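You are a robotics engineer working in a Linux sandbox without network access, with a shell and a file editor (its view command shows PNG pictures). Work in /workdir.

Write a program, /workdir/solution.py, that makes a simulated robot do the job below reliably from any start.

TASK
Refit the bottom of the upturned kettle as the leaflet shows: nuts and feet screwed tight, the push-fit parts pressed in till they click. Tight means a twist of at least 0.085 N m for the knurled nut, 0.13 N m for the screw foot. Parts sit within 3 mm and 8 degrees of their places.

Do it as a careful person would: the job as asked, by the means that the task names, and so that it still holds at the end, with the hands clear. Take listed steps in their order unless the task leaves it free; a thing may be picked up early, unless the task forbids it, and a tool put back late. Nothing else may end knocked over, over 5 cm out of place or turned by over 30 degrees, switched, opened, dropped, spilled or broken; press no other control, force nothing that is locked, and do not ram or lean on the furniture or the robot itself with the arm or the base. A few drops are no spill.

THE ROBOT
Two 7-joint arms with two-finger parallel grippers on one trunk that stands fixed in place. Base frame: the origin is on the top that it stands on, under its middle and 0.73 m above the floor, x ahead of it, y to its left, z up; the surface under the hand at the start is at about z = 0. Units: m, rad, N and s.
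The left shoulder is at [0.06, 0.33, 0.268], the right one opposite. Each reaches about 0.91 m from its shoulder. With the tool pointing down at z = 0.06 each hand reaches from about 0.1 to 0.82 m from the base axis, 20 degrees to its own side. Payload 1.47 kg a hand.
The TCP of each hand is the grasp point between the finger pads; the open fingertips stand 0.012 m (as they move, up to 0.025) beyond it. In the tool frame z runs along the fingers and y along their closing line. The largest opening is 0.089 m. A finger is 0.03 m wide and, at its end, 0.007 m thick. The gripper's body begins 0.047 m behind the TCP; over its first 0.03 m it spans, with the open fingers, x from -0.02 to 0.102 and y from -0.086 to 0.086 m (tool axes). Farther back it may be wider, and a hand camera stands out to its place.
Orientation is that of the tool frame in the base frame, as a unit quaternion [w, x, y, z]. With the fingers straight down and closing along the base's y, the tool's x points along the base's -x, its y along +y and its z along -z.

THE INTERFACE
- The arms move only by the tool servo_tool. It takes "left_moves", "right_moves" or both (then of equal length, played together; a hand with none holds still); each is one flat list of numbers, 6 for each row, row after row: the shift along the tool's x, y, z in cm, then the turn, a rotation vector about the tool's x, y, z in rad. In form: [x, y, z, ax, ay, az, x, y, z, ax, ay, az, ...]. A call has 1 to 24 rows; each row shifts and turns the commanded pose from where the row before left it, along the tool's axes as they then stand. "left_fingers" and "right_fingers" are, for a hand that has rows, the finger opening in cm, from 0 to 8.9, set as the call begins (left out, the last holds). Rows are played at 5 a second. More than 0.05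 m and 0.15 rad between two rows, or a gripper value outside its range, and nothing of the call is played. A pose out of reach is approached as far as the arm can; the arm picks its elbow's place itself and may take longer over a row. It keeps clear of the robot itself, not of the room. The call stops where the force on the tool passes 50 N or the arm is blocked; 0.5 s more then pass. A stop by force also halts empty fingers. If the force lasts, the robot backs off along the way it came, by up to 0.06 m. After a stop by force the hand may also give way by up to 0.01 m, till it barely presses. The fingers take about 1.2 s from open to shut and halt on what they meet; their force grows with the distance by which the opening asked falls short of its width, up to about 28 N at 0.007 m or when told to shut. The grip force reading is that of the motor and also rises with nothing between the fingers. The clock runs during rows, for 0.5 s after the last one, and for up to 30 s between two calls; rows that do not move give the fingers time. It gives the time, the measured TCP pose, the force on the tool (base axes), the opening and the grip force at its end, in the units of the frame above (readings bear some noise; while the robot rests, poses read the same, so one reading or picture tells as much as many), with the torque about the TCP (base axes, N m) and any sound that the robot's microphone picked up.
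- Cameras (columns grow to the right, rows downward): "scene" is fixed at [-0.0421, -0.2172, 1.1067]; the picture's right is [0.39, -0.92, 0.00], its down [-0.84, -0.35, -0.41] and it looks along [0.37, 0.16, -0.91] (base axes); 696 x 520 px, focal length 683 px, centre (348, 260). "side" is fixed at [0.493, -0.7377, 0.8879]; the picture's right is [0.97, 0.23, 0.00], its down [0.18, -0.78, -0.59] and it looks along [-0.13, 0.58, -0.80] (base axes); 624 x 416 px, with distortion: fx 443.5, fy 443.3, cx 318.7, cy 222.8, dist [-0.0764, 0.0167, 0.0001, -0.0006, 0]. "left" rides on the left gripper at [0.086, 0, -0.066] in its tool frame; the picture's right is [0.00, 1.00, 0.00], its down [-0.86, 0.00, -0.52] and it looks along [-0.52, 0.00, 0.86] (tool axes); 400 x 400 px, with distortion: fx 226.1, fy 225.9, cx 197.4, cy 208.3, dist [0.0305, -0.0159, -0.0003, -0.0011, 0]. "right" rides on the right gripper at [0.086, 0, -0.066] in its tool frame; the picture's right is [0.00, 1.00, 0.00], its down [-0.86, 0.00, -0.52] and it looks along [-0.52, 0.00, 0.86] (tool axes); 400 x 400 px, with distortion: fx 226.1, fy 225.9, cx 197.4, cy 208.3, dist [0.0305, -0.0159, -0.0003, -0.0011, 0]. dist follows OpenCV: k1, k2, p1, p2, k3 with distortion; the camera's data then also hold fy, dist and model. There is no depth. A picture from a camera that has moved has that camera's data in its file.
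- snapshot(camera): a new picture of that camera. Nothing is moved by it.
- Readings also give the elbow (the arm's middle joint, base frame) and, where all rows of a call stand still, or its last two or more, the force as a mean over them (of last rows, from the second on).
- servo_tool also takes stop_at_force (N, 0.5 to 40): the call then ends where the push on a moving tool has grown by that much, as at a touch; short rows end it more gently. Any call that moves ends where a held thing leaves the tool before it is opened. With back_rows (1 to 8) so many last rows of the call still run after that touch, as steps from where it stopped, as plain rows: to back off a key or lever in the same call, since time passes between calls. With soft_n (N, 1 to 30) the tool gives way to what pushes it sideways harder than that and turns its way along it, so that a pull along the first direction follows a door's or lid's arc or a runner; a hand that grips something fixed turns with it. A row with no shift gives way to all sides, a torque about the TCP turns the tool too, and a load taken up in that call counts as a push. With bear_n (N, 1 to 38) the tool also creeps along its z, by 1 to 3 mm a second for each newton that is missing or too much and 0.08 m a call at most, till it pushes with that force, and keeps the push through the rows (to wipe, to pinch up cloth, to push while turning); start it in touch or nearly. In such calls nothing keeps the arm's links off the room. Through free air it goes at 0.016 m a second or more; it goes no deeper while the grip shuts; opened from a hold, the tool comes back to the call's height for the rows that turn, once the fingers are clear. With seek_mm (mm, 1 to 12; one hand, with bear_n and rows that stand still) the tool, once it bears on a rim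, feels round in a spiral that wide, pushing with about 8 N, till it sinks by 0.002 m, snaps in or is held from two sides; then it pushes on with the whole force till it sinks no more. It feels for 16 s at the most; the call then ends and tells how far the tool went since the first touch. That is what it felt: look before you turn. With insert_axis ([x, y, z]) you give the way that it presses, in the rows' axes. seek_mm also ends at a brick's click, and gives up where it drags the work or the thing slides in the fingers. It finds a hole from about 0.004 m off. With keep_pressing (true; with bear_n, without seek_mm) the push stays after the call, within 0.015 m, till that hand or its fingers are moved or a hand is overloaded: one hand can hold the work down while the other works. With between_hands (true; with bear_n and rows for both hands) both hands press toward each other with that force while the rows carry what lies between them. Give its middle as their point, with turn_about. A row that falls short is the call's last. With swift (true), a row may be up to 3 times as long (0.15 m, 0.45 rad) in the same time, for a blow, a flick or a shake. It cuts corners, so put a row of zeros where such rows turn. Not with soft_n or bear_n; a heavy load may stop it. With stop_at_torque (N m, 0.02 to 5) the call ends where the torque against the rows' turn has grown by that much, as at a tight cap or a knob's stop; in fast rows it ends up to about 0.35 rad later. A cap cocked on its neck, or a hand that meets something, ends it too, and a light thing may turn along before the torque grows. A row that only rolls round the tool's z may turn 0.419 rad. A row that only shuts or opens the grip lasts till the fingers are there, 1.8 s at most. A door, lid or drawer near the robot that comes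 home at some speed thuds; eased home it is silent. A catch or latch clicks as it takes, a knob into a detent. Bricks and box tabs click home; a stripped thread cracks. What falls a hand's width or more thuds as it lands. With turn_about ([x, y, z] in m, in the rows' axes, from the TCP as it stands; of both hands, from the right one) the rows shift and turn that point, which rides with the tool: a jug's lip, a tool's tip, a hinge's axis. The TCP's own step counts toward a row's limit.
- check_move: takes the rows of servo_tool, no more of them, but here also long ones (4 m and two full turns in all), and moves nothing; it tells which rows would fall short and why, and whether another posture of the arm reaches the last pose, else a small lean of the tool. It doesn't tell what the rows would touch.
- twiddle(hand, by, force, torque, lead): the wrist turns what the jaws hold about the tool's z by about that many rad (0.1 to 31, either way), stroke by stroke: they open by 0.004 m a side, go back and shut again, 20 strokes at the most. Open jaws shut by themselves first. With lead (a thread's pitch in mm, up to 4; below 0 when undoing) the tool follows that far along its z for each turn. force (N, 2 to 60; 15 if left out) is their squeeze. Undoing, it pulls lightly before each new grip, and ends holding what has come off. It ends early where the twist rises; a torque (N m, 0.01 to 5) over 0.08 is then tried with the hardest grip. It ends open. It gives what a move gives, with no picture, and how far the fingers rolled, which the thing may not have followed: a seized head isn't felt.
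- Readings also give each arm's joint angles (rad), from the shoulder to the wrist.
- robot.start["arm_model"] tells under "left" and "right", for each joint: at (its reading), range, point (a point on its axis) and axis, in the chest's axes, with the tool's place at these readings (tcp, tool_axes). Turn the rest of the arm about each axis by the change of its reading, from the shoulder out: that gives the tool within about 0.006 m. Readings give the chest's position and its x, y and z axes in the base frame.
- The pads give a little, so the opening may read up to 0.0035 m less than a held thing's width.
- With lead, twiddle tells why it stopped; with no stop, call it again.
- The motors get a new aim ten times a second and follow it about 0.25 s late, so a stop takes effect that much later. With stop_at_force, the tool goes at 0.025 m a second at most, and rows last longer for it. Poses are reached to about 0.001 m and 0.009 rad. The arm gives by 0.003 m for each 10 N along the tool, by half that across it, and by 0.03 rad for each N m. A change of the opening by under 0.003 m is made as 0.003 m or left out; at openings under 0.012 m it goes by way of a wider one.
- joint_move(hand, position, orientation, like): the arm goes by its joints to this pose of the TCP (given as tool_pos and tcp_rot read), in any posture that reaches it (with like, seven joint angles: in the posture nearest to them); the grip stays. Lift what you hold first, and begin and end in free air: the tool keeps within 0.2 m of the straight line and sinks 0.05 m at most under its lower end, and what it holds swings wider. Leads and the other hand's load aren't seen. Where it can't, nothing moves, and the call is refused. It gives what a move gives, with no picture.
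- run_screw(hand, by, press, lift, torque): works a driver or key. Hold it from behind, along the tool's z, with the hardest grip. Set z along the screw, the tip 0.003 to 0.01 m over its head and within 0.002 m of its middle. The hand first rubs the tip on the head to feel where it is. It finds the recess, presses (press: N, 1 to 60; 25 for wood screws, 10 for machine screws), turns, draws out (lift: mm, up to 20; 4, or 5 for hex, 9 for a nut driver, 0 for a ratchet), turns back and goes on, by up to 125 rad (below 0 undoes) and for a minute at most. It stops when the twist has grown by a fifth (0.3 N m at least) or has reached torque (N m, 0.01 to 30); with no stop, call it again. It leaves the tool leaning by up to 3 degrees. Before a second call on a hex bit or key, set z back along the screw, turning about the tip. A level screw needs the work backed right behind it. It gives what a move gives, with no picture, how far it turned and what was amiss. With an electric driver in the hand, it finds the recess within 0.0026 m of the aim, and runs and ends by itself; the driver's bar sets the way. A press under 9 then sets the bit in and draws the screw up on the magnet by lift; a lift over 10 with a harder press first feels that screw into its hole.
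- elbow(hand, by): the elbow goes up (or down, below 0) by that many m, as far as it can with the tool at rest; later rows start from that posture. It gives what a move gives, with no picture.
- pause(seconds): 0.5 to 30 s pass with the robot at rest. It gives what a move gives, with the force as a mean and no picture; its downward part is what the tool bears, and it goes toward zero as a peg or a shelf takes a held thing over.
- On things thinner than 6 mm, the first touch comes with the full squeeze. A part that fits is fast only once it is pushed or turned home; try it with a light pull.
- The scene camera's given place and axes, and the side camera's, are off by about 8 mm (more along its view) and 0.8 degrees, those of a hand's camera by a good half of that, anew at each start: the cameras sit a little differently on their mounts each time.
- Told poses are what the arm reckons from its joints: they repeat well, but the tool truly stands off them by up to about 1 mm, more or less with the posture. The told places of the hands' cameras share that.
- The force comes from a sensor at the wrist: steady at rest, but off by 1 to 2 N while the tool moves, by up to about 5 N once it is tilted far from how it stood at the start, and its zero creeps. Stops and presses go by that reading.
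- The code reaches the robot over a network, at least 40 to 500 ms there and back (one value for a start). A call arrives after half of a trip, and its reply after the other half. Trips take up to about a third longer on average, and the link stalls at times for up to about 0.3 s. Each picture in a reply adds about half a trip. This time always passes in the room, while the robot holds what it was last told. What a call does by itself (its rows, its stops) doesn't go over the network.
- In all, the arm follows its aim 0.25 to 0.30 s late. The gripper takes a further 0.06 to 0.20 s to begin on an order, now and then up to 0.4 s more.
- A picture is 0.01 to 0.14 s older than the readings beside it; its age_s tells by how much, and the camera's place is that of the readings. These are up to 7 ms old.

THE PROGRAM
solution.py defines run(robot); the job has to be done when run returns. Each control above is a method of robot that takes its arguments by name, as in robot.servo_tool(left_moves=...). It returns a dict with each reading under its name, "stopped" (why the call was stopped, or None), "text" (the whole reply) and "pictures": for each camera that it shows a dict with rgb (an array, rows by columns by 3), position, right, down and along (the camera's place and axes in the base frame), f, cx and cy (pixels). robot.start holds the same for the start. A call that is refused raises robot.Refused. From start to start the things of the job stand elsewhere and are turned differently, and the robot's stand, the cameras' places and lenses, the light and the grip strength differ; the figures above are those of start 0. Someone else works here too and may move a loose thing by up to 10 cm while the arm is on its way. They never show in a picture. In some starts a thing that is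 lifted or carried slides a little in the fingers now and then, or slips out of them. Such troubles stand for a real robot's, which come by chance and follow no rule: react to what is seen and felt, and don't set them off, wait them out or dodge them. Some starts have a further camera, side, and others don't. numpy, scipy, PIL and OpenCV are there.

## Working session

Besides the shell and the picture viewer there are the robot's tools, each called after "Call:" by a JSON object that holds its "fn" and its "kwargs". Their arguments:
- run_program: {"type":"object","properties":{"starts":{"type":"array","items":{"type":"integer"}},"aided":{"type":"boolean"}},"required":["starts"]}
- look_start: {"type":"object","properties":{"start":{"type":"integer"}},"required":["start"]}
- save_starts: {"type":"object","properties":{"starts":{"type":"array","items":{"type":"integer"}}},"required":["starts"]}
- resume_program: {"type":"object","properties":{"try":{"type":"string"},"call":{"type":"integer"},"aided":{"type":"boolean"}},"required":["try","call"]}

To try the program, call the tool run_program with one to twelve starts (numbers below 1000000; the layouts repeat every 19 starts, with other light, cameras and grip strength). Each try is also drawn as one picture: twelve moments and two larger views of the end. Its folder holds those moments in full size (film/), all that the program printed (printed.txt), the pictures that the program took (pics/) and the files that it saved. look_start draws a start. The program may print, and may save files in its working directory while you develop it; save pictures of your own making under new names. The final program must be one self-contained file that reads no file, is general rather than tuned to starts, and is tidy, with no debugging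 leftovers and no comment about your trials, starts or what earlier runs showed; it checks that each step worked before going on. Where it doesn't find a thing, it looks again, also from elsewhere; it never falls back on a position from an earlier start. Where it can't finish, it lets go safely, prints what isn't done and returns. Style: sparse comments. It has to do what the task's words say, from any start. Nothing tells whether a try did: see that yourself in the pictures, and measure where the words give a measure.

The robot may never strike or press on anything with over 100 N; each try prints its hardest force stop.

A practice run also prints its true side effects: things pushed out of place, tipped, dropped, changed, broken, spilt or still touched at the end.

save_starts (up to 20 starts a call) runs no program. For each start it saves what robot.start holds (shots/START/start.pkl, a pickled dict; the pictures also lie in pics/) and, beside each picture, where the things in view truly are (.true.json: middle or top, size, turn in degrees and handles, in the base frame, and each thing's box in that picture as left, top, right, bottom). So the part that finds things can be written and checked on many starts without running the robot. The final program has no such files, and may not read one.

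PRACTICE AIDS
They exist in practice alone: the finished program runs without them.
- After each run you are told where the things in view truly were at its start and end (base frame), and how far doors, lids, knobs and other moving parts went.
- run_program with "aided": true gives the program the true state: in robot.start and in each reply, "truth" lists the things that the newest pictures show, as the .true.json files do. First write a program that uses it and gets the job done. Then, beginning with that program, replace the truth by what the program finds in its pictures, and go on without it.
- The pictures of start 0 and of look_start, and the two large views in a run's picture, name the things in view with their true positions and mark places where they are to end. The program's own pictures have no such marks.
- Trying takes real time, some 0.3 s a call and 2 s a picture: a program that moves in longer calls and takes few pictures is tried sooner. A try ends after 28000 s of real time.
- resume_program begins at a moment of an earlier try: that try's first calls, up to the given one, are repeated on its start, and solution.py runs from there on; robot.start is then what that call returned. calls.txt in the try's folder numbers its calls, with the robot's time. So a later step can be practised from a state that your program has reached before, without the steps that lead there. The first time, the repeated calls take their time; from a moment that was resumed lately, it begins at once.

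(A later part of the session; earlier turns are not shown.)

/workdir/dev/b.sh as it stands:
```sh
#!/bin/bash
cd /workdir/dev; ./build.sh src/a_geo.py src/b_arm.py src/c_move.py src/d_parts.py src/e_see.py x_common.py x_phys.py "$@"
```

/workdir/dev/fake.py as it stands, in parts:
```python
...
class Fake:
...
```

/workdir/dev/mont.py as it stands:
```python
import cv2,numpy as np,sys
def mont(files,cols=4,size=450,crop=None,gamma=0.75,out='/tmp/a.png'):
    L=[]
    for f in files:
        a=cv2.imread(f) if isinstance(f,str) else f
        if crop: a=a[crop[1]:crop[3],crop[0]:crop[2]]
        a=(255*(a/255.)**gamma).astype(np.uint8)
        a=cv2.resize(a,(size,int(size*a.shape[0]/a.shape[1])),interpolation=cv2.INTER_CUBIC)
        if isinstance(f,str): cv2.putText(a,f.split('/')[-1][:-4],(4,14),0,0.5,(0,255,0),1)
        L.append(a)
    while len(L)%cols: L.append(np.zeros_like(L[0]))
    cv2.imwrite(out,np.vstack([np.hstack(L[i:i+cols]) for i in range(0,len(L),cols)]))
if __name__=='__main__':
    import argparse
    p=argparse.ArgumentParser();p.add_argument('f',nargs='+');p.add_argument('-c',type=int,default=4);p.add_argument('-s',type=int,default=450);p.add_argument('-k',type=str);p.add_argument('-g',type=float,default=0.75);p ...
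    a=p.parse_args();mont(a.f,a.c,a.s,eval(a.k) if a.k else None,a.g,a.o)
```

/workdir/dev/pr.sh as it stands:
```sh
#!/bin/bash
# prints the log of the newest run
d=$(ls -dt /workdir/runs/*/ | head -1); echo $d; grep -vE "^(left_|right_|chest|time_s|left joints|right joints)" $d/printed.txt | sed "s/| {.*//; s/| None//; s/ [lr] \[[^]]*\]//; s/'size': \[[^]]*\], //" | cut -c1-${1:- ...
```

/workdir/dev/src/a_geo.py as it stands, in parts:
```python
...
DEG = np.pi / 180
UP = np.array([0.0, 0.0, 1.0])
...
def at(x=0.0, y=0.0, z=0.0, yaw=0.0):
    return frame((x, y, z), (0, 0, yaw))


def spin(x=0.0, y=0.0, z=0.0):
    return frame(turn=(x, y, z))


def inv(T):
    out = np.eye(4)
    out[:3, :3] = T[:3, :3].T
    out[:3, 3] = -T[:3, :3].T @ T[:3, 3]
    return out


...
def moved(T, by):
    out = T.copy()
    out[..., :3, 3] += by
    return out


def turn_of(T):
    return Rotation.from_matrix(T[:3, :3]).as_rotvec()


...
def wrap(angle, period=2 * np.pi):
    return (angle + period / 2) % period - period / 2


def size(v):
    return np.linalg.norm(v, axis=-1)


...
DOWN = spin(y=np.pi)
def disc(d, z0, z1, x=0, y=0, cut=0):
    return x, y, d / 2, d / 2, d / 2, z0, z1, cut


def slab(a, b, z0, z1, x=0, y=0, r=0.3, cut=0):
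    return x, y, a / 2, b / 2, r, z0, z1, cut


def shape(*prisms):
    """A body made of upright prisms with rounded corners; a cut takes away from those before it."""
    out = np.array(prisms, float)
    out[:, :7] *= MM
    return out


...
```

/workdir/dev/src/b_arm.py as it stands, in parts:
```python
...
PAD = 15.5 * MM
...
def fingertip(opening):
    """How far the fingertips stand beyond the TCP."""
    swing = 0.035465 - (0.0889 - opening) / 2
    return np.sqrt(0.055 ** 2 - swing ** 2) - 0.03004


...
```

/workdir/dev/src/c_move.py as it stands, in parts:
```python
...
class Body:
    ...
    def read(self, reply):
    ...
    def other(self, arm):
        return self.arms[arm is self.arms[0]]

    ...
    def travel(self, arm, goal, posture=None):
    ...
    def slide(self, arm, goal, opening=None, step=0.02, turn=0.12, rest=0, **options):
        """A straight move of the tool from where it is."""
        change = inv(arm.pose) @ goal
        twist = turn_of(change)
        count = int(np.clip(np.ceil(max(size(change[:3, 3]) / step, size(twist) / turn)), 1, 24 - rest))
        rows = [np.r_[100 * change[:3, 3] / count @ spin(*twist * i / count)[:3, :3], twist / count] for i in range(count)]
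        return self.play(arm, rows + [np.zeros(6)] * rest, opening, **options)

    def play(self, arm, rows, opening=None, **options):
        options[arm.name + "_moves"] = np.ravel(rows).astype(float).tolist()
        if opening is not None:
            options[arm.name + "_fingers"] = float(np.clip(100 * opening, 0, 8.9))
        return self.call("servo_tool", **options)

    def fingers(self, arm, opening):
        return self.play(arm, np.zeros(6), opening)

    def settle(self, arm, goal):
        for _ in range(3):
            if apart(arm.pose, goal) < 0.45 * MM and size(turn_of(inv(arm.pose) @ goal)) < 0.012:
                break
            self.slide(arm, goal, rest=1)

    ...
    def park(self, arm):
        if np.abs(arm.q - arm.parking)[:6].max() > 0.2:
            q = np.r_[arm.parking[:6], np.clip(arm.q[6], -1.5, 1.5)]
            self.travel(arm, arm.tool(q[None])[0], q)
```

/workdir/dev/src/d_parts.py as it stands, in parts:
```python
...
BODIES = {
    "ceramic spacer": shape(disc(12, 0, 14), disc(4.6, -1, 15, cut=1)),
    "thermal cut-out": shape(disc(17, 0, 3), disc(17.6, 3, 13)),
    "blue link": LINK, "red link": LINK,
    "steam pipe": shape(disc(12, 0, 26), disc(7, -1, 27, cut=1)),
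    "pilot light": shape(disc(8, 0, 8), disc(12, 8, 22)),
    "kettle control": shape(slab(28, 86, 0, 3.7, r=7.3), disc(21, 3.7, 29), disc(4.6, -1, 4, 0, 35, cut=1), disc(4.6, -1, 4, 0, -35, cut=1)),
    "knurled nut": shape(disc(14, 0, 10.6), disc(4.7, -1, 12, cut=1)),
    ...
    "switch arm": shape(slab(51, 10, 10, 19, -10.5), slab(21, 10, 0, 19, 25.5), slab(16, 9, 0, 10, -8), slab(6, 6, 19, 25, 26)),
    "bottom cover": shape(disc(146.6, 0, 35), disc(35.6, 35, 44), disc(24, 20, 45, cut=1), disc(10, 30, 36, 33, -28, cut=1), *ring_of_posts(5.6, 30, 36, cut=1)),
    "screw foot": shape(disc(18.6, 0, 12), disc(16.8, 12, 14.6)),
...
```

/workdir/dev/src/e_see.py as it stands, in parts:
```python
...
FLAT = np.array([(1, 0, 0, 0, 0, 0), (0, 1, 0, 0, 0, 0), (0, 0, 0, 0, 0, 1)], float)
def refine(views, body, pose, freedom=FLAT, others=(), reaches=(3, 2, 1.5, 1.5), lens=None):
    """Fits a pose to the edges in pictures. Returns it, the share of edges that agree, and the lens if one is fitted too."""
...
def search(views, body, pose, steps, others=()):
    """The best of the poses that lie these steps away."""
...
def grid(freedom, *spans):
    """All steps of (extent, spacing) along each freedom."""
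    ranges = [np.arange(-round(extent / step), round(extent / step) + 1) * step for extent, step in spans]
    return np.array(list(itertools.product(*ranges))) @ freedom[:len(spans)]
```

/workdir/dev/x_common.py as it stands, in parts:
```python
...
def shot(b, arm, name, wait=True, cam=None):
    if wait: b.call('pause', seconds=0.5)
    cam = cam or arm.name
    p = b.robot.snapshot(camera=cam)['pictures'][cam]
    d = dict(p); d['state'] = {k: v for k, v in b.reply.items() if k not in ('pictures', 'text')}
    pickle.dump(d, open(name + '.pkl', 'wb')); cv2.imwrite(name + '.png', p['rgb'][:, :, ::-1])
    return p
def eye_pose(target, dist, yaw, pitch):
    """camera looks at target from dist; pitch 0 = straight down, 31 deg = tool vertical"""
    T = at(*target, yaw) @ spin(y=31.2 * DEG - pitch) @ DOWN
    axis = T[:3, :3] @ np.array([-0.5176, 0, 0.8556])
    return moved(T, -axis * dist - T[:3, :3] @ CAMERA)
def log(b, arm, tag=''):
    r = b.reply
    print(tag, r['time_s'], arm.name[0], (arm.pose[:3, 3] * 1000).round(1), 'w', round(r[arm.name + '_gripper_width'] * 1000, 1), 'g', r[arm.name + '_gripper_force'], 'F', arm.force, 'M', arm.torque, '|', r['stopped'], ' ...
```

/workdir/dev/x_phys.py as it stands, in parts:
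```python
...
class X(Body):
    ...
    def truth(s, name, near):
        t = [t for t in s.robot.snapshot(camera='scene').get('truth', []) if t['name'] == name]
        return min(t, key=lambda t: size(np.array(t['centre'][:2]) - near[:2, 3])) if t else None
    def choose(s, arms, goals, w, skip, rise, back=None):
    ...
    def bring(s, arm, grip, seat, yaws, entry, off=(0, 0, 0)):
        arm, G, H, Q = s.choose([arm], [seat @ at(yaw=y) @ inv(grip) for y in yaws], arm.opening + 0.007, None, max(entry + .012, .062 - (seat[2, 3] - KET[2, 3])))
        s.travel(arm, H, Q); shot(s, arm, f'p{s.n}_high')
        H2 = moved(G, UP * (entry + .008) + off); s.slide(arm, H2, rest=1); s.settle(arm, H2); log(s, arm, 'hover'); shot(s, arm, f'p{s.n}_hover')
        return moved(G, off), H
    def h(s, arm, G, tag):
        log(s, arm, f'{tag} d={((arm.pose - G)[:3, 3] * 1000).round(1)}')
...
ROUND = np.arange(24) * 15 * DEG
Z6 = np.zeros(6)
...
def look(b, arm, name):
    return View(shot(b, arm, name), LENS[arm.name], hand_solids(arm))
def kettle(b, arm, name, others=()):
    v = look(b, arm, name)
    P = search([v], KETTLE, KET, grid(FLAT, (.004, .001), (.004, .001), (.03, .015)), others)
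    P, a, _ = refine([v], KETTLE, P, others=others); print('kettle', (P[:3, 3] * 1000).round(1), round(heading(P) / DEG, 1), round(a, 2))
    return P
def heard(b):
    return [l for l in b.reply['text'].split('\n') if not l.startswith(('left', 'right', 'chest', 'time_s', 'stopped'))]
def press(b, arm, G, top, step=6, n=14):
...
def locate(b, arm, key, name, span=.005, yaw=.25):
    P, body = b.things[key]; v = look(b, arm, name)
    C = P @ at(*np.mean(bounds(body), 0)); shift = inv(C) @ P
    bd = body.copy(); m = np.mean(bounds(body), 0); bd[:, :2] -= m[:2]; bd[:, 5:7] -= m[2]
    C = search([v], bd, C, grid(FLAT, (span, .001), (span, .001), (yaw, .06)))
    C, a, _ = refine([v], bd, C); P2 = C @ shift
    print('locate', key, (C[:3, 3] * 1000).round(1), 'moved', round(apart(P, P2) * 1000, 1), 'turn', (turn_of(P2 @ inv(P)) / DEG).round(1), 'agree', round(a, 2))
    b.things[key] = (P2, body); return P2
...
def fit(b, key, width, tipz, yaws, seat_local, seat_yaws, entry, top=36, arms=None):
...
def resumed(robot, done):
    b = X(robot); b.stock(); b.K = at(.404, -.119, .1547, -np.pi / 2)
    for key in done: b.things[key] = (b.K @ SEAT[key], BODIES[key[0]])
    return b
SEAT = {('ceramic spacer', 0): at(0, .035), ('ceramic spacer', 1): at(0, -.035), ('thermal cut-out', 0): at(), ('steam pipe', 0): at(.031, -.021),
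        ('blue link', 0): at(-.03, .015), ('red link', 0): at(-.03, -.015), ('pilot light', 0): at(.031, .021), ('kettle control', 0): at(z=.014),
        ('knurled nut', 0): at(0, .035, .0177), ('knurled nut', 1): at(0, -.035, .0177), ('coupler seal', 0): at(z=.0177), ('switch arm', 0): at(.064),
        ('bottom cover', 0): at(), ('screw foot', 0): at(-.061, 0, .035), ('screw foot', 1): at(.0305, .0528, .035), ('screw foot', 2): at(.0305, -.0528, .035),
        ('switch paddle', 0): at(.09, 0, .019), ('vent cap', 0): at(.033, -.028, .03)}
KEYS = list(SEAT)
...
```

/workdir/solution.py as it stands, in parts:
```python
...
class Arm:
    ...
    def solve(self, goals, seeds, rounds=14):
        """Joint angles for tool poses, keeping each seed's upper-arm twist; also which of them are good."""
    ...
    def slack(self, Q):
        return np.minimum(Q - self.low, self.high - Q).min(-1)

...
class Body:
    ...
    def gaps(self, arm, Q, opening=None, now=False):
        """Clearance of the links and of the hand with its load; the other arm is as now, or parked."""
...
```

View /workdir/start0/pics/000_scene.png

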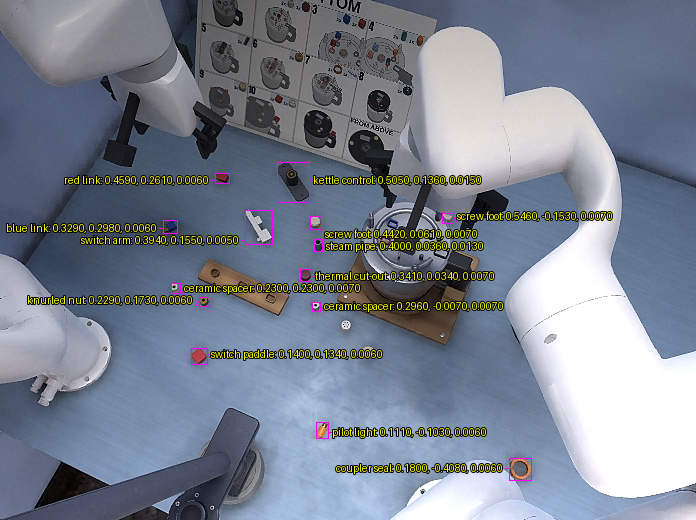

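```bash
cd /workdir/dev; python3 - <<'E'
import re
s=open('src/d_parts.py').read()
s=s.replace('shape(disc(146.6, 0, 35), disc(35.6, 35, 44),','shape(disc(146.6, 0, 35), slab(40, 20, 35, 35.1, -12, 38), disc(35.6, 35, 44),')
s=s.replace('disc(21, 3.7, 29)','disc(21.8, 3.7, 29)')
open('src/d_parts.py','w').write(s)
E
cat >> x_phys.py <<'E'
def text(b): print('   ', [l for l in heard(b)], b.reply['stopped']) if heard(b) else 0
def screw(b, arm, P, tipz, width, yaw0, sweep, pitch, z, strokes=45, name=''):
    """P: axis frame; z: present height of the part's foot over its seat"""
    w = width + .007
    def pose(z, yaw): return P @ at(z=z + tipz + fingertip(width), yaw=yaw) @ DOWN
    n = int(np.ceil(sweep / .4)); total = 0
    for k in range(strokes):
        A = pose(z, yaw0 + sweep / 2)
        ch = inv(arm.pose) @ A; roll = turn_of(ch)[2] if k == 0 else wrap(turn_of(ch)[2] + sweep) - sweep
        m = max(int(np.ceil(abs(roll) / .4)), 1)
        fix = turn_of(ch @ spin(z=-roll))
        rows = [np.r_[100 * ch[:3, 3], fix]] if 0 else []
        b.play(arm, [Z6] + [[0, 0, 0, 0, 0, roll / m]] * m, w); b.settle(arm, A); before = arm.pose.copy(); m0 = arm.torque[2]
        drop = pitch * sweep / 2 / np.pi
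        b.play(arm, [Z6] + [[0, 0, 0, 0, 0, sweep / n]] * n, 0, stop_at_torque=.1)
        turned = wrap(turn_of(inv(before) @ arm.pose)[2] - sweep / 2) + sweep / 2; total += turned; z = max(z - pitch * turned / 2 / np.pi, 0)
        b.h(arm, A, f'stroke {k} {total / 2 / np.pi:.2f} z {z * 1000:.1f}')
        if k % 4 == 0 and name: print(b.truth(name, P)['foot_top_z'] if b.truth(name, P) else None)
        if b.reply['stopped']:
            for j in range(10):
                if arm.torque[2] - m0 > .17: break
                b.play(arm, [0, 0, 0, 0, 0, .08]); b.h(arm, A, 'slow'); text(b)
                if j > 2 and arm.torque[2] - m0 < .04: break
            if arm.torque[2] - m0 > .14: break
    b.fingers(arm, w); b.slide(arm, moved(arm.pose, UP * .04))
E
cat > x9.py <<'E'

def run(robot):
    b = resumed(robot, KEYS[:8] + [('knurled nut', 1)]); arm = b.arms[1]; R = [arm]
    b.K = kettle(b, arm, 'k0')
    key = ('knurled nut', 1); P = b.K @ SEAT[key]
    T = P @ at(z=.0035 + fingertip(.0135), yaw=np.pi * 1.5 + .58) @ DOWN
    b.fingers(arm, .021); b.travel(arm, moved(T, UP * .04)); b.slide(arm, T, rest=1)
    screw(b, arm, P, .003, .0135, np.pi * 1.5, 1.16, .0007, .0003, name=key[0])
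    key = ('coupler seal', 0)
    fit(b, key, .031, .004, ROUND, SEAT[key], ROUND, .027, top=30)
    key = ('switch arm', 0); body = BODIES[key[0]]; arm = b.arms[0]
    b.park(b.arms[1]); b.travel(arm, eye_pose((.394, .155, 0), .16, 0, 20 * DEG)); v = look(b, arm, 'arm0'); best = []
    for s in (1, -1):
        for y in (0, np.pi):
            C = at(.394, .155, .005, -126 * DEG + y) @ spin(x=s * np.pi / 2) @ at(z=-.0125)
            C = search([v], body, C, grid(FLAT, (.005, .001), (.005, .001), (.1, .05))); C, a, _ = refine([v], body, C); print(s, y, a); best.append((a, C))
    b.things[key] = (max(best, key=lambda t: t[0])[1], body)
    print(b.things[key][0].round(3))
E
./b.sh x9.py; cd ..; python3 dev/fake.py | tail -5
```

```text
931 /workdir/solution.py
stroke 42 7.94 z 0.0 d=[ 0.3 -0.2 -0. ] 184.0 r [ 370.8 -121.   200.3] w 0.0 g 0.0 F [0. 0. 0.] M [0. 0. 0.] | None | {'arm_model': {'left': {'at': [0.49026, -0.57561, -0.03246, 2.22285, -0.01763, 1.49453, -2.67751], 'range': [[-3.05433, 3.05433], [-2.02458, 2.05949], [-3.05433, 3.05433], [-0.05236, 3.15905], [-3.05433, 3.05433], [-1.65806, 3.10669], [-3.05433, 3.05433]], 'point': [[0.06, 0.33, 0.0], [0.06, 0.33, 0.0], [-0.0807, 0.4051, 0.2458], [-0.0411, 0.3859, 0.2744], [0.2702, 0.2315, 0.3254], [0.2702, 0.2315, 0.3254], [0.3381, 0.1974, 0.2284]], 'axis': [[0.0, 0.0, -1.0], [0.4709, 0.8822, 0.0], [0.4802, -0.2563, -0.8389], [0.4467, 0.8945, -0.0176], [-0.8914, 0.4466, 0.0766], [0.448, 0.8941, 0.0], [0.0003, -0.0002, 1.0]], 'slides': [False, False, False, False, False, False, False], 'tcp': [0.338, 0.1975, 0.0786], 'tool_axes': [[-1.0, 0.0005, 0.0003], [0.0005, 1.0, 0.0002], [-0.0003, 0.0002, -1.0]]}, 'right': {'at': [1.01264, -0.46618, -0.36111, 2.0848, -0.16022, 1.49871, -2.44241], 'range': [[-3.05433, 3.05433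], [-2.02458, 2.05949], [-3.05433, 3.05433], [-0.05236, 3.15905], [-3.05433, 3.05433], [-1.65806, 3.10669], [-3.05433, 3.05433]], 'point': [[0.06, -0.33, 0.0], [0.06, -0.33, 0.0], [-0.0098, -0.4417, 0.2618], [0.0292, -0.4143, 0.2838], [0.3029, -0.2004, 0.3351], [0.3029, -0.2004, 0.3351], [0.361, -0.1515, 0.238]], 'axis': [[0.0, 0.0, 1.0], [-0.8482, 0.5297, 0.0], [-0.2381, -0.3812, 0.8933], [-0.6264, 0.7632, 0.1588], [0.7634, 0.6417, -0.0731], [-0.6435, 0.7655, -0.0003], [-0.0006, -0.0009, -1.0]], 'slides': [False, False, False, False, False, False, False], 'tcp': [0.361, -0.1517, 0.0882], 'tool_axes': [[-1.0, 0.0001, 0.0006], [0.0001, 1.0, -0.0009], [-0.0006, -0.0009, -1.0]]}}}
stroke 43 8.12 z 0.0 d=[ 0.4 -0.2 -0. ] 188.0 r [ 370.8 -121.   200.3] w 0.0 g 0.0 F [0. 0. 0.] M [0. 0. 0.] | None | {'arm_model': {'left': {'at': [0.49026, -0.57561, -0.03246, 2.22285, -0.01763, 1.49453, -2.67751], 'range': [[-3.05433, 3.05433], [-2.02458, 2.05949], [-3.05433, 3.05433], [-0.05236, 3.15905], [-3.05433, 3.05433], [-1.65806, 3.10669], [-3.05433, 3.05433]], 'point': [[0.06, 0.33, 0.0], [0.06, 0.33, 0.0], [-0.0807, 0.4051, 0.2458], [-0.0411, 0.3859, 0.2744], [0.2702, 0.2315, 0.3254], [0.2702, 0.2315, 0.3254], [0.3381, 0.1974, 0.2284]], 'axis': [[0.0, 0.0, -1.0], [0.4709, 0.8822, 0.0], [0.4802, -0.2563, -0.8389], [0.4467, 0.8945, -0.0176], [-0.8914, 0.4466, 0.0766], [0.448, 0.8941, 0.0], [0.0003, -0.0002, 1.0]], 'slides': [False, False, False, False, False, False, False], 'tcp': [0.338, 0.1975, 0.0786], 'tool_axes': [[-1.0, 0.0005, 0.0003], [0.0005, 1.0, 0.0002], [-0.0003, 0.0002, -1.0]]}, 'right': {'at': [1.01264, -0.46618, -0.36111, 2.0848, -0.16022, 1.49871, -2.44241], 'range': [[-3.05433, 3.05433], [-2.02458, 2.05949], [-3.05433, 3.05433], [-0.05236, 3.15905], [-3.05433, 3.05433],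 [-1.65806, 3.10669], [-3.05433, 3.05433]], 'point': [[0.06, -0.33, 0.0], [0.06, -0.33, 0.0], [-0.0098, -0.4417, 0.2618], [0.0292, -0.4143, 0.2838], [0.3029, -0.2004, 0.3351], [0.3029, -0.2004, 0.3351], [0.361, -0.1515, 0.238]], 'axis': [[0.0, 0.0, 1.0], [-0.8482, 0.5297, 0.0], [-0.2381, -0.3812, 0.8933], [-0.6264, 0.7632, 0.1588], [0.7634, 0.6417, -0.0731], [-0.6435, 0.7655, -0.0003], [-0.0006, -0.0009, -1.0]], 'slides': [False, False, False, False, False, False, False], 'tcp': [0.361, -0.1517, 0.0882], 'tool_axes': [[-1.0, 0.0001, 0.0006], [0.0001, 1.0, -0.0009], [-0.0006, -0.0009, -1.0]]}}}
stroke 44 8.31 z 0.0 d=[ 0.  0. -0.] 194.0 r [ 370.5 -120.8  200.3] w 0.0 g 0.0 F [0. 0. 0.] M [0. 0. 0.] | None | {'arm_model': {'left': {'at': [0.49026, -0.57561, -0.03246, 2.22285, -0.01763, 1.49453, -2.67751], 'range': [[-3.05433, 3.05433], [-2.02458, 2.05949], [-3.05433, 3.05433], [-0.05236, 3.15905], [-3.05433, 3.05433], [-1.65806, 3.10669], [-3.05433, 3.05433]], 'point': [[0.06, 0.33, 0.0], [0.06, 0.33, 0.0], [-0.0807, 0.4051, 0.2458], [-0.0411, 0.3859, 0.2744], [0.2702, 0.2315, 0.3254], [0.2702, 0.2315, 0.3254], [0.3381, 0.1974, 0.2284]], 'axis': [[0.0, 0.0, -1.0], [0.4709, 0.8822, 0.0], [0.4802, -0.2563, -0.8389], [0.4467, 0.8945, -0.0176], [-0.8914, 0.4466, 0.0766], [0.448, 0.8941, 0.0], [0.0003, -0.0002, 1.0]], 'slides': [False, False, False, False, False, False, False], 'tcp': [0.338, 0.1975, 0.0786], 'tool_axes': [[-1.0, 0.0005, 0.0003], [0.0005, 1.0, 0.0002], [-0.0003, 0.0002, -1.0]]}, 'right': {'at': [1.01264, -0.46618, -0.36111, 2.0848, -0.16022, 1.49871, -2.44241], 'range': [[-3.05433, 3.05433], [-2.02458, 2.05949], [-3.05433, 3.05433], [-0.05236, 3.15905], [-3.05433, 3.05433], [-1.65806, 3.10669], [-3.05433, 3.05433]], 'point': [[0.06, -0.33, 0.0], [0.06, -0.33, 0.0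], [-0.0098, -0.4417, 0.2618], [0.0292, -0.4143, 0.2838], [0.3029, -0.2004, 0.3351], [0.3029, -0.2004, 0.3351], [0.361, -0.1515, 0.238]], 'axis': [[0.0, 0.0, 1.0], [-0.8482, 0.5297, 0.0], [-0.2381, -0.3812, 0.8933], [-0.6264, 0.7632, 0.1588], [0.7634, 0.6417, -0.0731], [-0.6435, 0.7655, -0.0003], [-0.0006, -0.0009, -1.0]], 'slides': [False, False, False, False, False, False, False], 'tcp': [0.361, -0.1517, 0.0882], 'tool_axes': [[-1.0, 0.0001, 0.0006], [0.0001, 1.0, -0.0009], [-0.0006, -0.0009, -1.0]]}}}
None
choose left inf gap 60.0Traceback (most recent call last):
  File "/workdir/dev/fake.py", line 25, in <module>
    S={};exec(open('/workdir/solution.py').read(),S);f=Fake(S,0);t=time.time();S['run'](f);print(f.n,'moves',time.time()-t)
                                                                               ~~~~~~~~^^^
  File "<string>", line 923, in run
  File "<string>", line 853, in fit
  File "<string>", line 769, in pick
  File "<string>", line 764, in choose
Trouble: no grasp
```

```bash
cd /workdir/dev; sed -i "s/'stopped', 'truth'))})/'stopped', 'truth', 'arm_model'))})/" x_common.py; ./b.sh x9.py; grep -h "coupler seal" ../runs/01[5-9]*/pics/*.true.json 2>/dev/null | head -1 | cut -c1-100; ls ../runs/019_start0/pics | tail -4; cat > /tmp/t.py <<'E'
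import sys;sys.path.insert(0,'/workdir/dev')
from fake import *
S={};exec(open('/workdir/solution.py').read(),S);globals().update(S)
f=Fake(S,0);b=resumed(f,KEYS[:9])
P=b.things['coupler seal',0][0]
for arm in b.arms:
  for tilt in (0,15,30):
    for d in range(0,360,45) if tilt else [0]:
        G=np.array([P@at(z=.004,yaw=d*DEG)@spin(y=tilt*DEG)@at(yaw=y)@DOWN@at(z=-fingertip(.031)) for y in ROUND[::2]])
        seeds=[arm.seeds(T) for T in G];owner=np.repeat(np.arange(len(G)),[len(s) for s in seeds])
        Q,good=arm.solve(G[owner],np.vstack(seeds))
        if good.any():
            lg,hg=b.gaps(arm,Q[good],.043);j=lg.argmax()
            print(arm.name,tilt,d,good.sum(),'linkgap',(lg[j]*1000).round(1),'slack',arm.slack(Q[good][j]).round(2),Q[good][j].round(2))
        else: print(arm.name,tilt,d,'none')
E
python3 /tmp/t.py
```

```text
931 /workdir/solution.py
1137_scene.json
1137_scene.png
1142_scene.json
1142_scene.png
left 0 0 none
left 15 0 none
left 15 45 70 linkgap 38.0 slack 0.64 [ 0.96  1.42  1.1   0.78 -0.94  1.17  1.86]
left 15 90 69 linkgap 8.2 slack 0.69 [ 0.87  1.34  1.1   1.06 -1.2   1.04  2.36]
left 15 135 68 linkgap -40.7 slack 0.51 [ 1.    1.36  1.1   0.95 -1.36  1.21 -2.54]
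left 15 180 none
left 15 225 none
left 15 270 none
left 15 315 none
left 30 0 none
left 30 45 215 linkgap 48.3 slack 1.0 [1.29 1.06 0.   1.11 0.65 0.81 0.09]
left 30 90 200 linkgap 7.6 slack 0.44 [ 0.66  1.33  1.1   1.39 -1.49  0.69  2.61]
left 30 135 230 linkgap -80.0 slack 0.83 [ 2.08  1.23 -0.9   1.32  0.78  0.56  0.93]
left 30 180 none
left 30 225 none
left 30 270 none
left 30 315 none
right 0 0 none
right 15 0 24 linkgap 44.5 slack 0.05 [ 0.2  -0.67 -0.9   3.11 -0.82  0.95  0.65]
right 15 45 none
right 15 90 none
right 15 135 none
right 15 180 none
right 15 225 none
right 15 270 none
right 15 315 34 linkgap 46.1 slack 0.05 [-0.01 -0.63 -0.9   3.11 -0.64  0.87  0.04]
right 30 0 218 linkgap 60.0 slack 0.23 [-0.33 -0.17  0.    2.93 -0.21  0.89  0.89]
right 30 45 245 linkgap 58.3 slack 0.11 [ 0.73 -0.47 -0.9   3.05 -0.89  1.05  1.46]
right 30 90 33 linkgap 17.5 slack 0.16 [ 0.82  0.18  0.    3.    2.34 -0.49 -0.46]
right 30 135 none
right 30 180 12 linkgap -87.1 slack 0.04 [ 2.87  0.31  1.1   3.12 -2.67 -0.26 -0.66]
right 30 225 34 linkgap 37.9 slack 0.34 [-1.65  0.26  0.    2.82 -2.5  -0.57  1.12]
right 30 270 242 linkgap 60.0 slack 0.16 [-0.99 -0.24  0.    3.    0.37  0.86 -0.78]
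right 30 315 238 linkgap 60.0 slack 0.26 [-0.67 -0.14  0.    2.9   0.08  0.91  0.06]
```

```bash
cd /workdir/dev; cat >> x_phys.py <<'E'
def shift(b, key, width, spot, arms=None):
    P, body = b.things[key]; w = width + .012
    gs = [at(yaw=y) @ at(0, 0, .002) @ spin(y=s * 30 * DEG) @ at(-s * (PAD - .002)) @ at(yaw=f) @ DOWN @ at(z=-fingertip(width)) for y in ROUND for s in (1,) for f in (0, np.pi)]
    arm, G, H, Q = b.choose(arms or b.arms, [P @ g for g in gs], w, key, .04); g = inv(P) @ G
    b.park(b.other(arm)); b.fingers(arm, w); b.travel(arm, H, Q); b.n += 1
    t = b.truth(key[0], P); print(t); shot(b, arm, f'r{b.n}_look')
    if t and size(np.array(t['centre'][:2]) - P[:2, 3]) > .004:
        b.things[key] = (at(*t['centre'][:2]), body); print('MOVED'); return
    b.slide(arm, G, step=.01, rest=1); b.settle(arm, G); b.fingers(arm, 0); log(b, arm, 'grip'); shot(b, arm, f'r{b.n}_grip'); b.slide(arm, H); b.things.pop(key)
    _, G, H, Q = b.choose([arm], [at(*spot, 0, y) @ g for y in ROUND], w, None, .04)
    b.travel(arm, H, Q); b.slide(arm, moved(G, UP * .004)); b.slide(arm, moved(G, -UP * .002), step=.003, stop_at_force=3); b.h(arm, G, 'down'); b.fingers(arm, w)
    b.slide(arm, H); b.things[key] = (G @ inv(g), body); locate(b, arm, key, f'r{b.n}_after'); print(b.truth(key[0], G))
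E
python3 - <<'E'
s=open('x9.py').read()
s=s.replace("""    fit(b, key, .031""","""    t = b.truth(key[0], b.things[key][0]); print(t)
    if t: b.things[key] = (at(*t['centre'][:2]), BODIES[key[0]])
    if size(b.things[key][0][:2, 3] - (.18, -.408)) < .02: shift(b, key, .031, (.27, -.22))
    fit(b, key, .031""")
open('x9.py','w').write(s)
E
./b.sh x9.py; cd ..; python3 dev/fake.py 2>&1| tail -12 | cut -c1-200
```

```text
946 /workdir/solution.py
grip 240.0 l [ 271.1 -224.    28.6] w 0.0 g 0.0 F [0. 0. 0.] M [0. 0. 0.] | None | {}
lift 242.0 l [ 271.1 -224.    73.6] w 0.0 g 0.0 F [0. 0. 0.] M [0. 0. 0.] | None | {}
choose left inf gap -8.7
Traceback (most recent call last):
  File "/workdir/dev/fake.py", line 25, in <module>
    S={};exec(open('/workdir/solution.py').read(),S);f=Fake(S,0);t=time.time();S['run'](f);print(f.n,'moves',time.time()-t)
                                                                               ~~~~~~~~^^^
  File "<string>", line 938, in run
  File "<string>", line 855, in fit
  File "<string>", line 781, in bring
  File "<string>", line 764, in choose
Trouble: no grasp
```

Call:
{"fn": "resume_program", "kwargs": {"try": "019_start0", "call": 1071, "aided": true}}

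```text
start 0: the program crashed; ended at 1117 s after 56 calls; force stops 0; side effects: kb seal is still touched; picture: runs/020_start0/film.png
truly, at the start (base frame, m): thermal cut-out middle [0.341, 0.034, 0.007], turned 96.0 degrees; kettle control middle [0.505, 0.136, 0.015], turned -36.0 degrees; ceramic spacer middle [0.23, 0.23, 0.007], turned 144.0 degrees; ceramic spacer middle [0.296, -0.007, 0.007], turned 106.0 degrees; steam pipe middle [0.4, 0.036, 0.013], turned -5.0 degrees; coupler seal middle [0.18, -0.408, 0.006], turned -16.0 degrees; bottom cover middle [0.434, -0.388, 0.022], turned 106.0 degrees; knurled nut middle [0.601, -0.087, 0.006], turned -82.0 degrees; knurled nut middle [0.229, 0.173, 0.006], turned 2.0 degrees; red link middle [0.459, 0.261, 0.006], turned 6.0 degrees; blue link middle [0.329, 0.298, 0.006], turned 57.0 degrees; pilot light middle [0.111, -0.103, 0.006], turned 177.0 degrees; switch arm middle [0.394, 0.155, 0.005], turned -126.0 degrees; switch paddle middle [0.14, 0.134, 0.006], turned 155.0 degrees; screw foot middle [0.442, 0.061, 0.007], turned 136.0 degrees; screw foot middle [0.546, -0.153, 0.007], turned -35.0 degrees
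truly, at the end (base frame, m): kettle control middle [0.405, -0.122, 0.182], turned -91.0 degrees; steam pipe middle [0.384, -0.152, 0.167], turned -22.0 degrees; coupler seal middle [0.27, -0.221, 0.049], turned 119.0 degrees; bottom cover middle [0.434, -0.388, 0.022], turned 106.0 degrees; knurled nut middle [0.37, -0.122, 0.177], turned -18.0 degrees; red link middle [0.39, -0.092, 0.166], turned -90.0 degrees; blue link middle [0.42, -0.092, 0.166], turned -90.0 degrees; pilot light middle [0.426, -0.153, 0.166], turned -44.0 degrees; switch arm middle [0.394, 0.155, 0.005], turned -126.0 degrees; switch paddle middle [0.14, 0.134, 0.006], turned 155.0 degrees; screw foot middle [0.442, 0.061, 0.007], turned 136.0 degrees; screw foot middle [0.546, -0.153, 0.007], turned -35.0 degrees; screw foot middle [0.257, -0.121, 0.007], turned 26.0 degrees; vent cap middle [0.285, -0.068, 0.007], turned 108.0 degrees; kettle body middle [0.405, -0.144, 0.106], turned -91.0 degrees; parts holder middle [0.279, 0.124, 0.008], turned -92.0 degrees
_z': [0.0, 0.011]}
grip 1085.0 r [ 180.5 -408.6   30.1] w 15.5 g 28.0 F [ 0.1 -0.5 -0.3] M [ 0.07  0.05 -0.05] | None | {"right joints allow a turn about the tool's z of": [2.967, -3.84]}
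choose right 0.82 gap 14.3
down d=[-0.   0.1  0.1] 1093.0 r [ 269.8 -219.3   30.1] w 15.5 g 27.9 F [ 0.  -0.4 -0.4] M [-0.01  0.04 -0.02] | stopped in row 2 (right hand): the force on the tool changed by as much as was asked; the commanded pose now lies on the row's line, as far along as the tool got | {"right joints allow a turn about the tool's z of": [3.491, -2.618]}
locate ('coupler seal', 0) [ 270.5 -221.5    5.5] moved 1.5 turn [ 0.  -0.   7.3] agree 0.72
{'name': 'coupler seal', 'centre': [0.27, -0.221, 0.006], 'size': [0.031, 0.031, 0.011], 'yaw': 120.0, 'tilt': 0, 'foot_top_z': [0.0, 0.011]}
choose left 0.33 gap 13.4
at 1111.5 l [ 270.2 -221.2   28.7] w 42.5 g 0.1 F [-0.1 -0.3 -0.1] M [0.08 0.   0.04] | None | {"left joints allow a turn about the tool's z of": [4.363, -2.793]}
 err [-0.26  0.27  0.13]
grip 1112.9 l [ 270.2 -221.3   29.5] w 15.9 g 28.0 F [-0.1 -0.3  1.6] M [0.05 0.02 0.04] | None | {"left joints allow a turn about the tool's z of": [4.363, -2.793]}
lift 1115.4 l [ 270.2 -220.8   72.6] w 15.9 g 28.1 F [-0.3 -0.3  0. ] M [ 0.09 -0.02  0.03] | None | {"left joints allow a turn about the tool's z of": [4.363, -2.793]}
choose left inf gap 0.1
Traceback (most recent call last):
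  File "solution.py", line 938, in run
    fit(b, key, .031, .004, ROUND, SEAT[key], ROUND, .027, top=30)
    ~~~^^^^^^^^^^^^^^^^^^^^^^^^^^^^^^^^^^^^^^^^^^^^^^^^^^^^^^^^^^^
  File "solution.py", line 855, in fit
    G, H = b.bring(arm, grip, seat, seat_yaws, entry); yaw = inv(seat) @ G
           ~~~~~~~^^^^^^^^^^^^^^^^^^^^^^^^^^^^^^^^^^^
  File "solution.py", line 781, in bring
    arm, G, H, Q = s.choose([arm], [seat @ at(yaw=y) @ inv(grip) for y in yaws], arm.opening + 0.007, None, max(entry + .012, .062 - (seat[2, 3] - KET[2, 3])))
                   ~~~~~~~~^^^^^^^^^^^^^^^^^^^^^^^^^^^^^^^^^^^^^^^^^^^^^^^^^^^^^^^^^^^^^^^^^^^^^^^^^^^^^^^^^^^^^^^^^^^^^^^^^^^^^^^^^^^^^^^^^^^^^^^^^^^^^^^^^^^^
  File "solution.py", line 764, in choose
    if not np.isfinite(c): raise Trouble('no grasp')
                           ^^^^^^^^^^^^^^^^^^^^^^^^^
<run_path>.Trouble: no grasp
```

```bash
cd /workdir; dev/pr.sh | head -30; ls runs/020_start0; cat runs/020_start0/calls.txt | tail -22; python3 dev/mont.py runs/020_start0/r1_look.png runs/020_start0/r1_grip.png runs/020_start0/r1_after.png runs/020_start0/p2_look.png runs/020_start0/p2_grip.png runs/020_start0/p2_lift.png -c 3 -s 500
```

```text
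/workdir/runs/020_start0/
kettle [ 404.3 -121.9  154.7] -89.2 0.53
stroke 0 0.07 z 0.3 d=[-0.   0.6 -0.1] 1068.5 w 13.3 g 28.4 F [-0.3 -1.2 -0.7] M [ 0.07 -0.02 -0.13] | stopped in row 4 (right hand): the torque grew by the amount asked;
[0.172, 0.183]
slow d=[-0.   0.8 -0.1] 1069.7 w 13.3 g 28.0 F [ 0.6 -0.8 -0.6] M [0.08 0.04 0.12]  
slow d=[-0.   0.9 -0.1] 1070.5 w 13.3 g 27.7 F [ 0.2  0.1 -0.6] M [0.04 0.05 0.17]  
{'name': 'coupler seal', 'centre': [0.18, -0.408, 0.006], 'yaw': -16.0, 'tilt': 0, 'foot_top_z': [0.0, 0.011]}
choose right 1.11 gap 60.0
{'name': 'coupler seal', 'centre': [0.18, -0.408, 0.006], 'yaw': -16.0, 'tilt': 0, 'foot_top_z': [0.0, 0.011]}
grip 1085.0 w 15.5 g 28.0 F [ 0.1 -0.5 -0.3] M [ 0.07  0.05 -0.05]  
choose right 0.82 gap 14.3
down d=[-0.   0.1  0.1] 1093.0 w 15.5 g 27.9 F [ 0.  -0.4 -0.4] M [-0.01  0.04 -0.02] | stopped in row 2 (right hand): the force on the tool changed by as much as was ask
locate ('coupler seal', 0) [ 270.5 -221.5    5.5] moved 1.5 turn [ 0.  -0.   7.3] agree 0.72
{'name': 'coupler seal', 'centre': [0.27, -0.221, 0.006], 'yaw': 120.0, 'tilt': 0, 'foot_top_z': [0.0, 0.011]}
choose left 0.33 gap 13.4
at 1111.5 w 42.5 g 0.1 F [-0.1 -0.3 -0.1] M [0.08 0.   0.04]  
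 err [-0.26  0.27  0.13]
grip 1112.9 w 15.9 g 28.0 F [-0.1 -0.3  1.6] M [0.05 0.02 0.04]  
lift 1115.4 w 15.9 g 28.1 F [-0.3 -0.3  0. ] M [ 0.09 -0.02  0.03]  
choose left inf gap 0.1
Traceback (most recent call last):
  File "solution.py", line 938, in run
    fit(b, key, .031, .004, ROUND, SEAT[key], ROUND, .027, top=30)
    ~~~^^^^^^^^^^^^^^^^^^^^^^^^^^^^^^^^^^^^^^^^^^^^^^^^^^^^^^^^^^^
  File "solution.py", line 855, in fit
    G, H = b.bring(arm, grip, seat, seat_yaws, entry); yaw = inv(seat) @ G
calls.txt
film
film.png
k0.pkl
k0.png
p2_grip.pkl
p2_grip.png
p2_lift.pkl
p2_lift.png
p2_look.pkl
p2_look.png
pics
printed.txt
r1_after.pkl
r1_after.png
r1_grip.pkl
r1_grip.png
r1_look.pkl
r1_look.png
solution.py
1106 1095.7 s servo_tool
1107 1096.8 s pause
1108 1096.9 s snapshot
1109 1097.1 s snapshot
1110 1098.6 s joint_move
1111 1101.1 s joint_move
1112 1102.3 s servo_tool
1113 1104.2 s joint_move
1114 1105.9 s joint_move
1115 1107.0 s pause
1116 1107.2 s snapshot
1117 1107.3 s snapshot
1118 1108.4 s servo_tool
1119 1109.4 s servo_tool
1120 1110.4 s servo_tool
1121 1111.5 s servo_tool
1122 1112.9 s servo_tool
1123 1114.0 s pause
1124 1114.1 s snapshot
1125 1115.4 s servo_tool
1126 1116.5 s pause
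1127 1116.6 s snapshot
```

View /tmp/a.png

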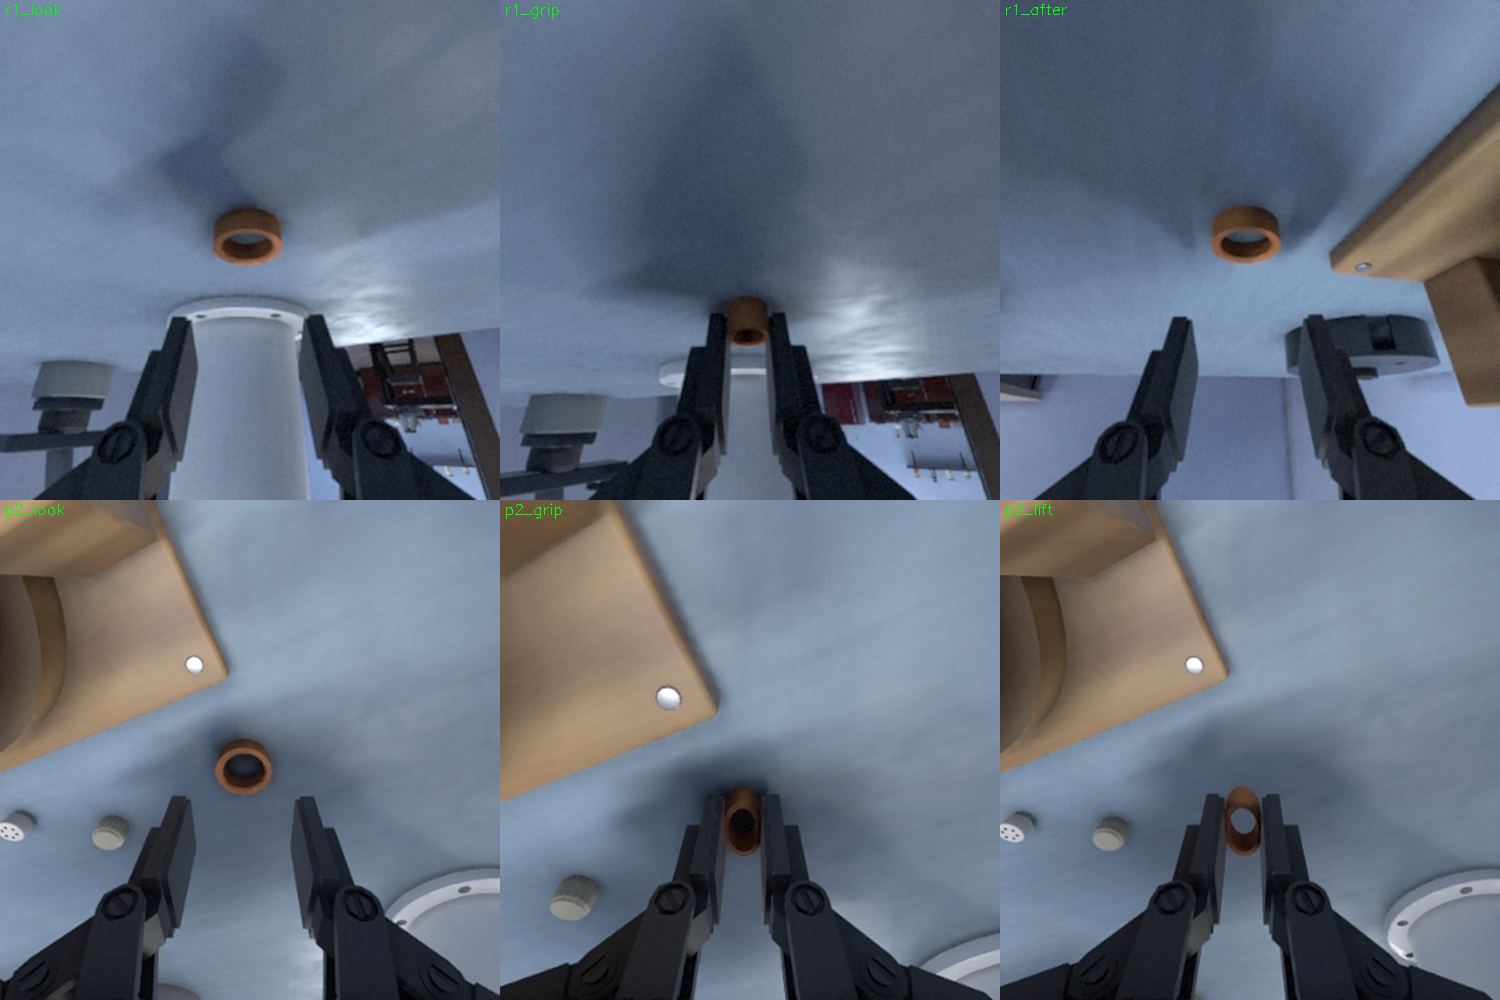

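```bash
cd /workdir/dev; cat > x10.py <<'E'

def run(robot):
    b = resumed(robot, KEYS[:8] + [('knurled nut', 1)]); arm = b.arms[0]; key = ('coupler seal', 0)
    b.K = at(.4043, -.1219, .1547, -89.2 * DEG)
    G = arm.pose.copy(); P = at(.2705, -.2215); body = b.things.pop(key)[1]; b.n = 1
    for w in (.031, .030, .029, .028, .026, .029):
        b.fingers(arm, .04); b.settle(arm, G); b.fingers(arm, w); log(b, arm, f'ask {w}'); grip = inv(arm.pose) @ at(*G[:2, 3]) 
        b.slide(arm, moved(G, UP * .006), rest=1); log(b, arm, 'lift'); print(b.truth(key[0], P)); shot(b, arm, f'w{int(w * 1e4)}')
        b.slide(arm, G, rest=1)
    b.slide(arm, moved(G, UP * .05)); arm.load = np.array([[0, 0, .02, .018]])
    seat = b.K @ SEAT[key]
    G, H = b.bring(arm, grip, seat, ROUND, .027); yaw = inv(seat) @ G
    b.K = kettle(b, arm, 'k', [(arm.pose @ grip, body)]); seat = b.K @ SEAT[key]; G = seat @ yaw
    b.settle(arm, moved(G, UP * .03)); b.bias = arm.force; b.h(arm, G, 'hover'); shot(b, arm, 'hover2'); print(b.truth(key[0], seat), seat[:3, 3])
    b.slide(arm, moved(G, -UP * .002), step=.003, stop_at_force=3); b.h(arm, G, 'down'); shot(b, arm, 'down'); print(b.truth(key[0], seat))
    for k in range(4):
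        press(b, arm, G, 10, n=3); print(b.truth(key[0], seat))
    shot(b, arm, 'pressed')
E
./b.sh x10.py
```

```text
943 /workdir/solution.py
```

Call:
{"fn": "resume_program", "kwargs": {"try": "020_start0", "call": 1121, "aided": true}}

```text
start 0: the program ran to its end; ended at 1185 s after 84 calls; force stops 0; side effects: kb control is still touched; picture: runs/021_start0/film.png
truly, at the start (base frame, m): thermal cut-out middle [0.341, 0.034, 0.007], turned 96.0 degrees; kettle control middle [0.505, 0.136, 0.015], turned -36.0 degrees; ceramic spacer middle [0.23, 0.23, 0.007], turned 144.0 degrees; ceramic spacer middle [0.296, -0.007, 0.007], turned 106.0 degrees; steam pipe middle [0.4, 0.036, 0.013], turned -5.0 degrees; coupler seal middle [0.18, -0.408, 0.006], turned -16.0 degrees; bottom cover middle [0.434, -0.388, 0.022], turned 106.0 degrees; knurled nut middle [0.601, -0.087, 0.006], turned -82.0 degrees; knurled nut middle [0.229, 0.173, 0.006], turned 2.0 degrees; red link middle [0.459, 0.261, 0.006], turned 6.0 degrees; blue link middle [0.329, 0.298, 0.006], turned 57.0 degrees; pilot light middle [0.111, -0.103, 0.006], turned 177.0 degrees; switch arm middle [0.394, 0.155, 0.005], turned -126.0 degrees; switch paddle middle [0.14, 0.134, 0.006], turned 155.0 degrees; screw foot middle [0.442, 0.061, 0.007], turned 136.0 degrees; screw foot middle [0.546, -0.153, 0.007], turned -35.0 degrees
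truly, at the end (base frame, m): 
4] M [ 0.01 -0.02  0.04] | None | {"left joints allow a turn about the tool's z of": [4.363, -2.793]}
{'name': 'coupler seal', 'centre': [0.27, -0.221, 0.01], 'size': [0.031, 0.031, 0.011], 'yaw': 114.0, 'tilt': 0, 'foot_top_z': [0.005, 0.016]}
ask 0.029 1152.0 l [ 270.4 -221.5   28.9] w 29.6 g 2.2 F [-0.1  0.   0.4] M [0.03 0.02 0.04] | None | {"left joints allow a turn about the tool's z of": [4.363, -2.793]}
lift 1153.1 l [ 270.  -221.2   35.1] w 29.6 g 1.4 F [-0.3  0.4  0.3] M [-0.02 -0.02  0.04] | None | {"left joints allow a turn about the tool's z of": [4.363, -2.793]}
{'name': 'coupler seal', 'centre': [0.27, -0.221, 0.012], 'size': [0.031, 0.031, 0.011], 'yaw': 112.0, 'tilt': 0, 'foot_top_z': [0.006, 0.017]}
choose left 1.14 gap 3.5
hover 1166.0 l [ 404.7 -121.4  236.7] w 28.9 g 0.1 F [-0.3  0.3 -0.2] M [-0.01  0.    0.04] | None | {"left joints allow a turn about the tool's z of": [5.411, -0.873]}
kettle [ 405.3 -122.2  154.7] -90.7 0.55
hover d=[ 0.4 -0.3 30.3] 1171.9 l [ 406.  -122.2  231.6] w 28.9 g 0.0 F [-0.1  0.2 -0.1] M [0.   0.01 0.03] | None | {"left joints allow a turn about the tool's z of": [5.411, -0.873]}
None [ 0.40533293 -0.12220817  0.1724    ]
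down d=[ 0.2 -0.1 -1.8] 1176.2 l [ 405.8 -122.   199.5] w 28.9 g 0.0 F [-0.1  0.1 -0.1] M [0.01 0.01 0.05] | None | {"left joints allow a turn about the tool's z of": [5.585, -0.873]}
None
press d=[-0.2  1.  -3.6] 1178.5 l [ 405.4 -120.9  197.7] w 28.9 g 0.1 F [0.1 0.2 0.1] M [0.02 0.04 0.04] | None | {"left joints allow a turn about the tool's z of": [5.585, -0.873]}
press d=[ 0.   0.5 -4.3] 1179.3 l [ 405.6 -121.4  197. ] w 28.9 g 0.1 F [0.  0.  2.3] M [0.06 0.05 0.03] | None | {"left joints allow a turn about the tool's z of": [5.585, -0.873]}
press d=[ 0.1  0.5 -4.4] 1180.1 l [ 405.7 -121.4  196.9] w 28.9 g 0.2 F [-0.5  0.8  4. ] M [0.07 0.1  0.01] | None | {"left joints allow a turn about the tool's z of": [5.585, -0.873]}
None
press d=[ 0.2  0.6 -4.4] 1181.2 l [ 405.8 -121.3  196.9] w 28.9 g 0.3 F [-0.7  0.1  6.6] M [0.06 0.09 0.04] | None | {"left joints allow a turn about the tool's z of": [5.585, -0.873]}
press d=[-0.1  0.6 -4.5] 1182.0 l [ 405.5 -121.3  196.8] w 28.9 g 0.3 F [0.1 0.8 8. ] M [0.09 0.16 0.02] | None | {"left joints allow a turn about the tool's z of": [5.585, -0.873]}
press d=[ 0.2  0.6 -4.5] 1182.9 l [ 405.8 -121.3  196.8] w 29.2 g 0.4 F [-0.7  1.2  9.4] M [0.05 0.19 0.03] | None | {"left joints allow a turn about the tool's z of": [5.585, -0.873]}
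None
None
None
```

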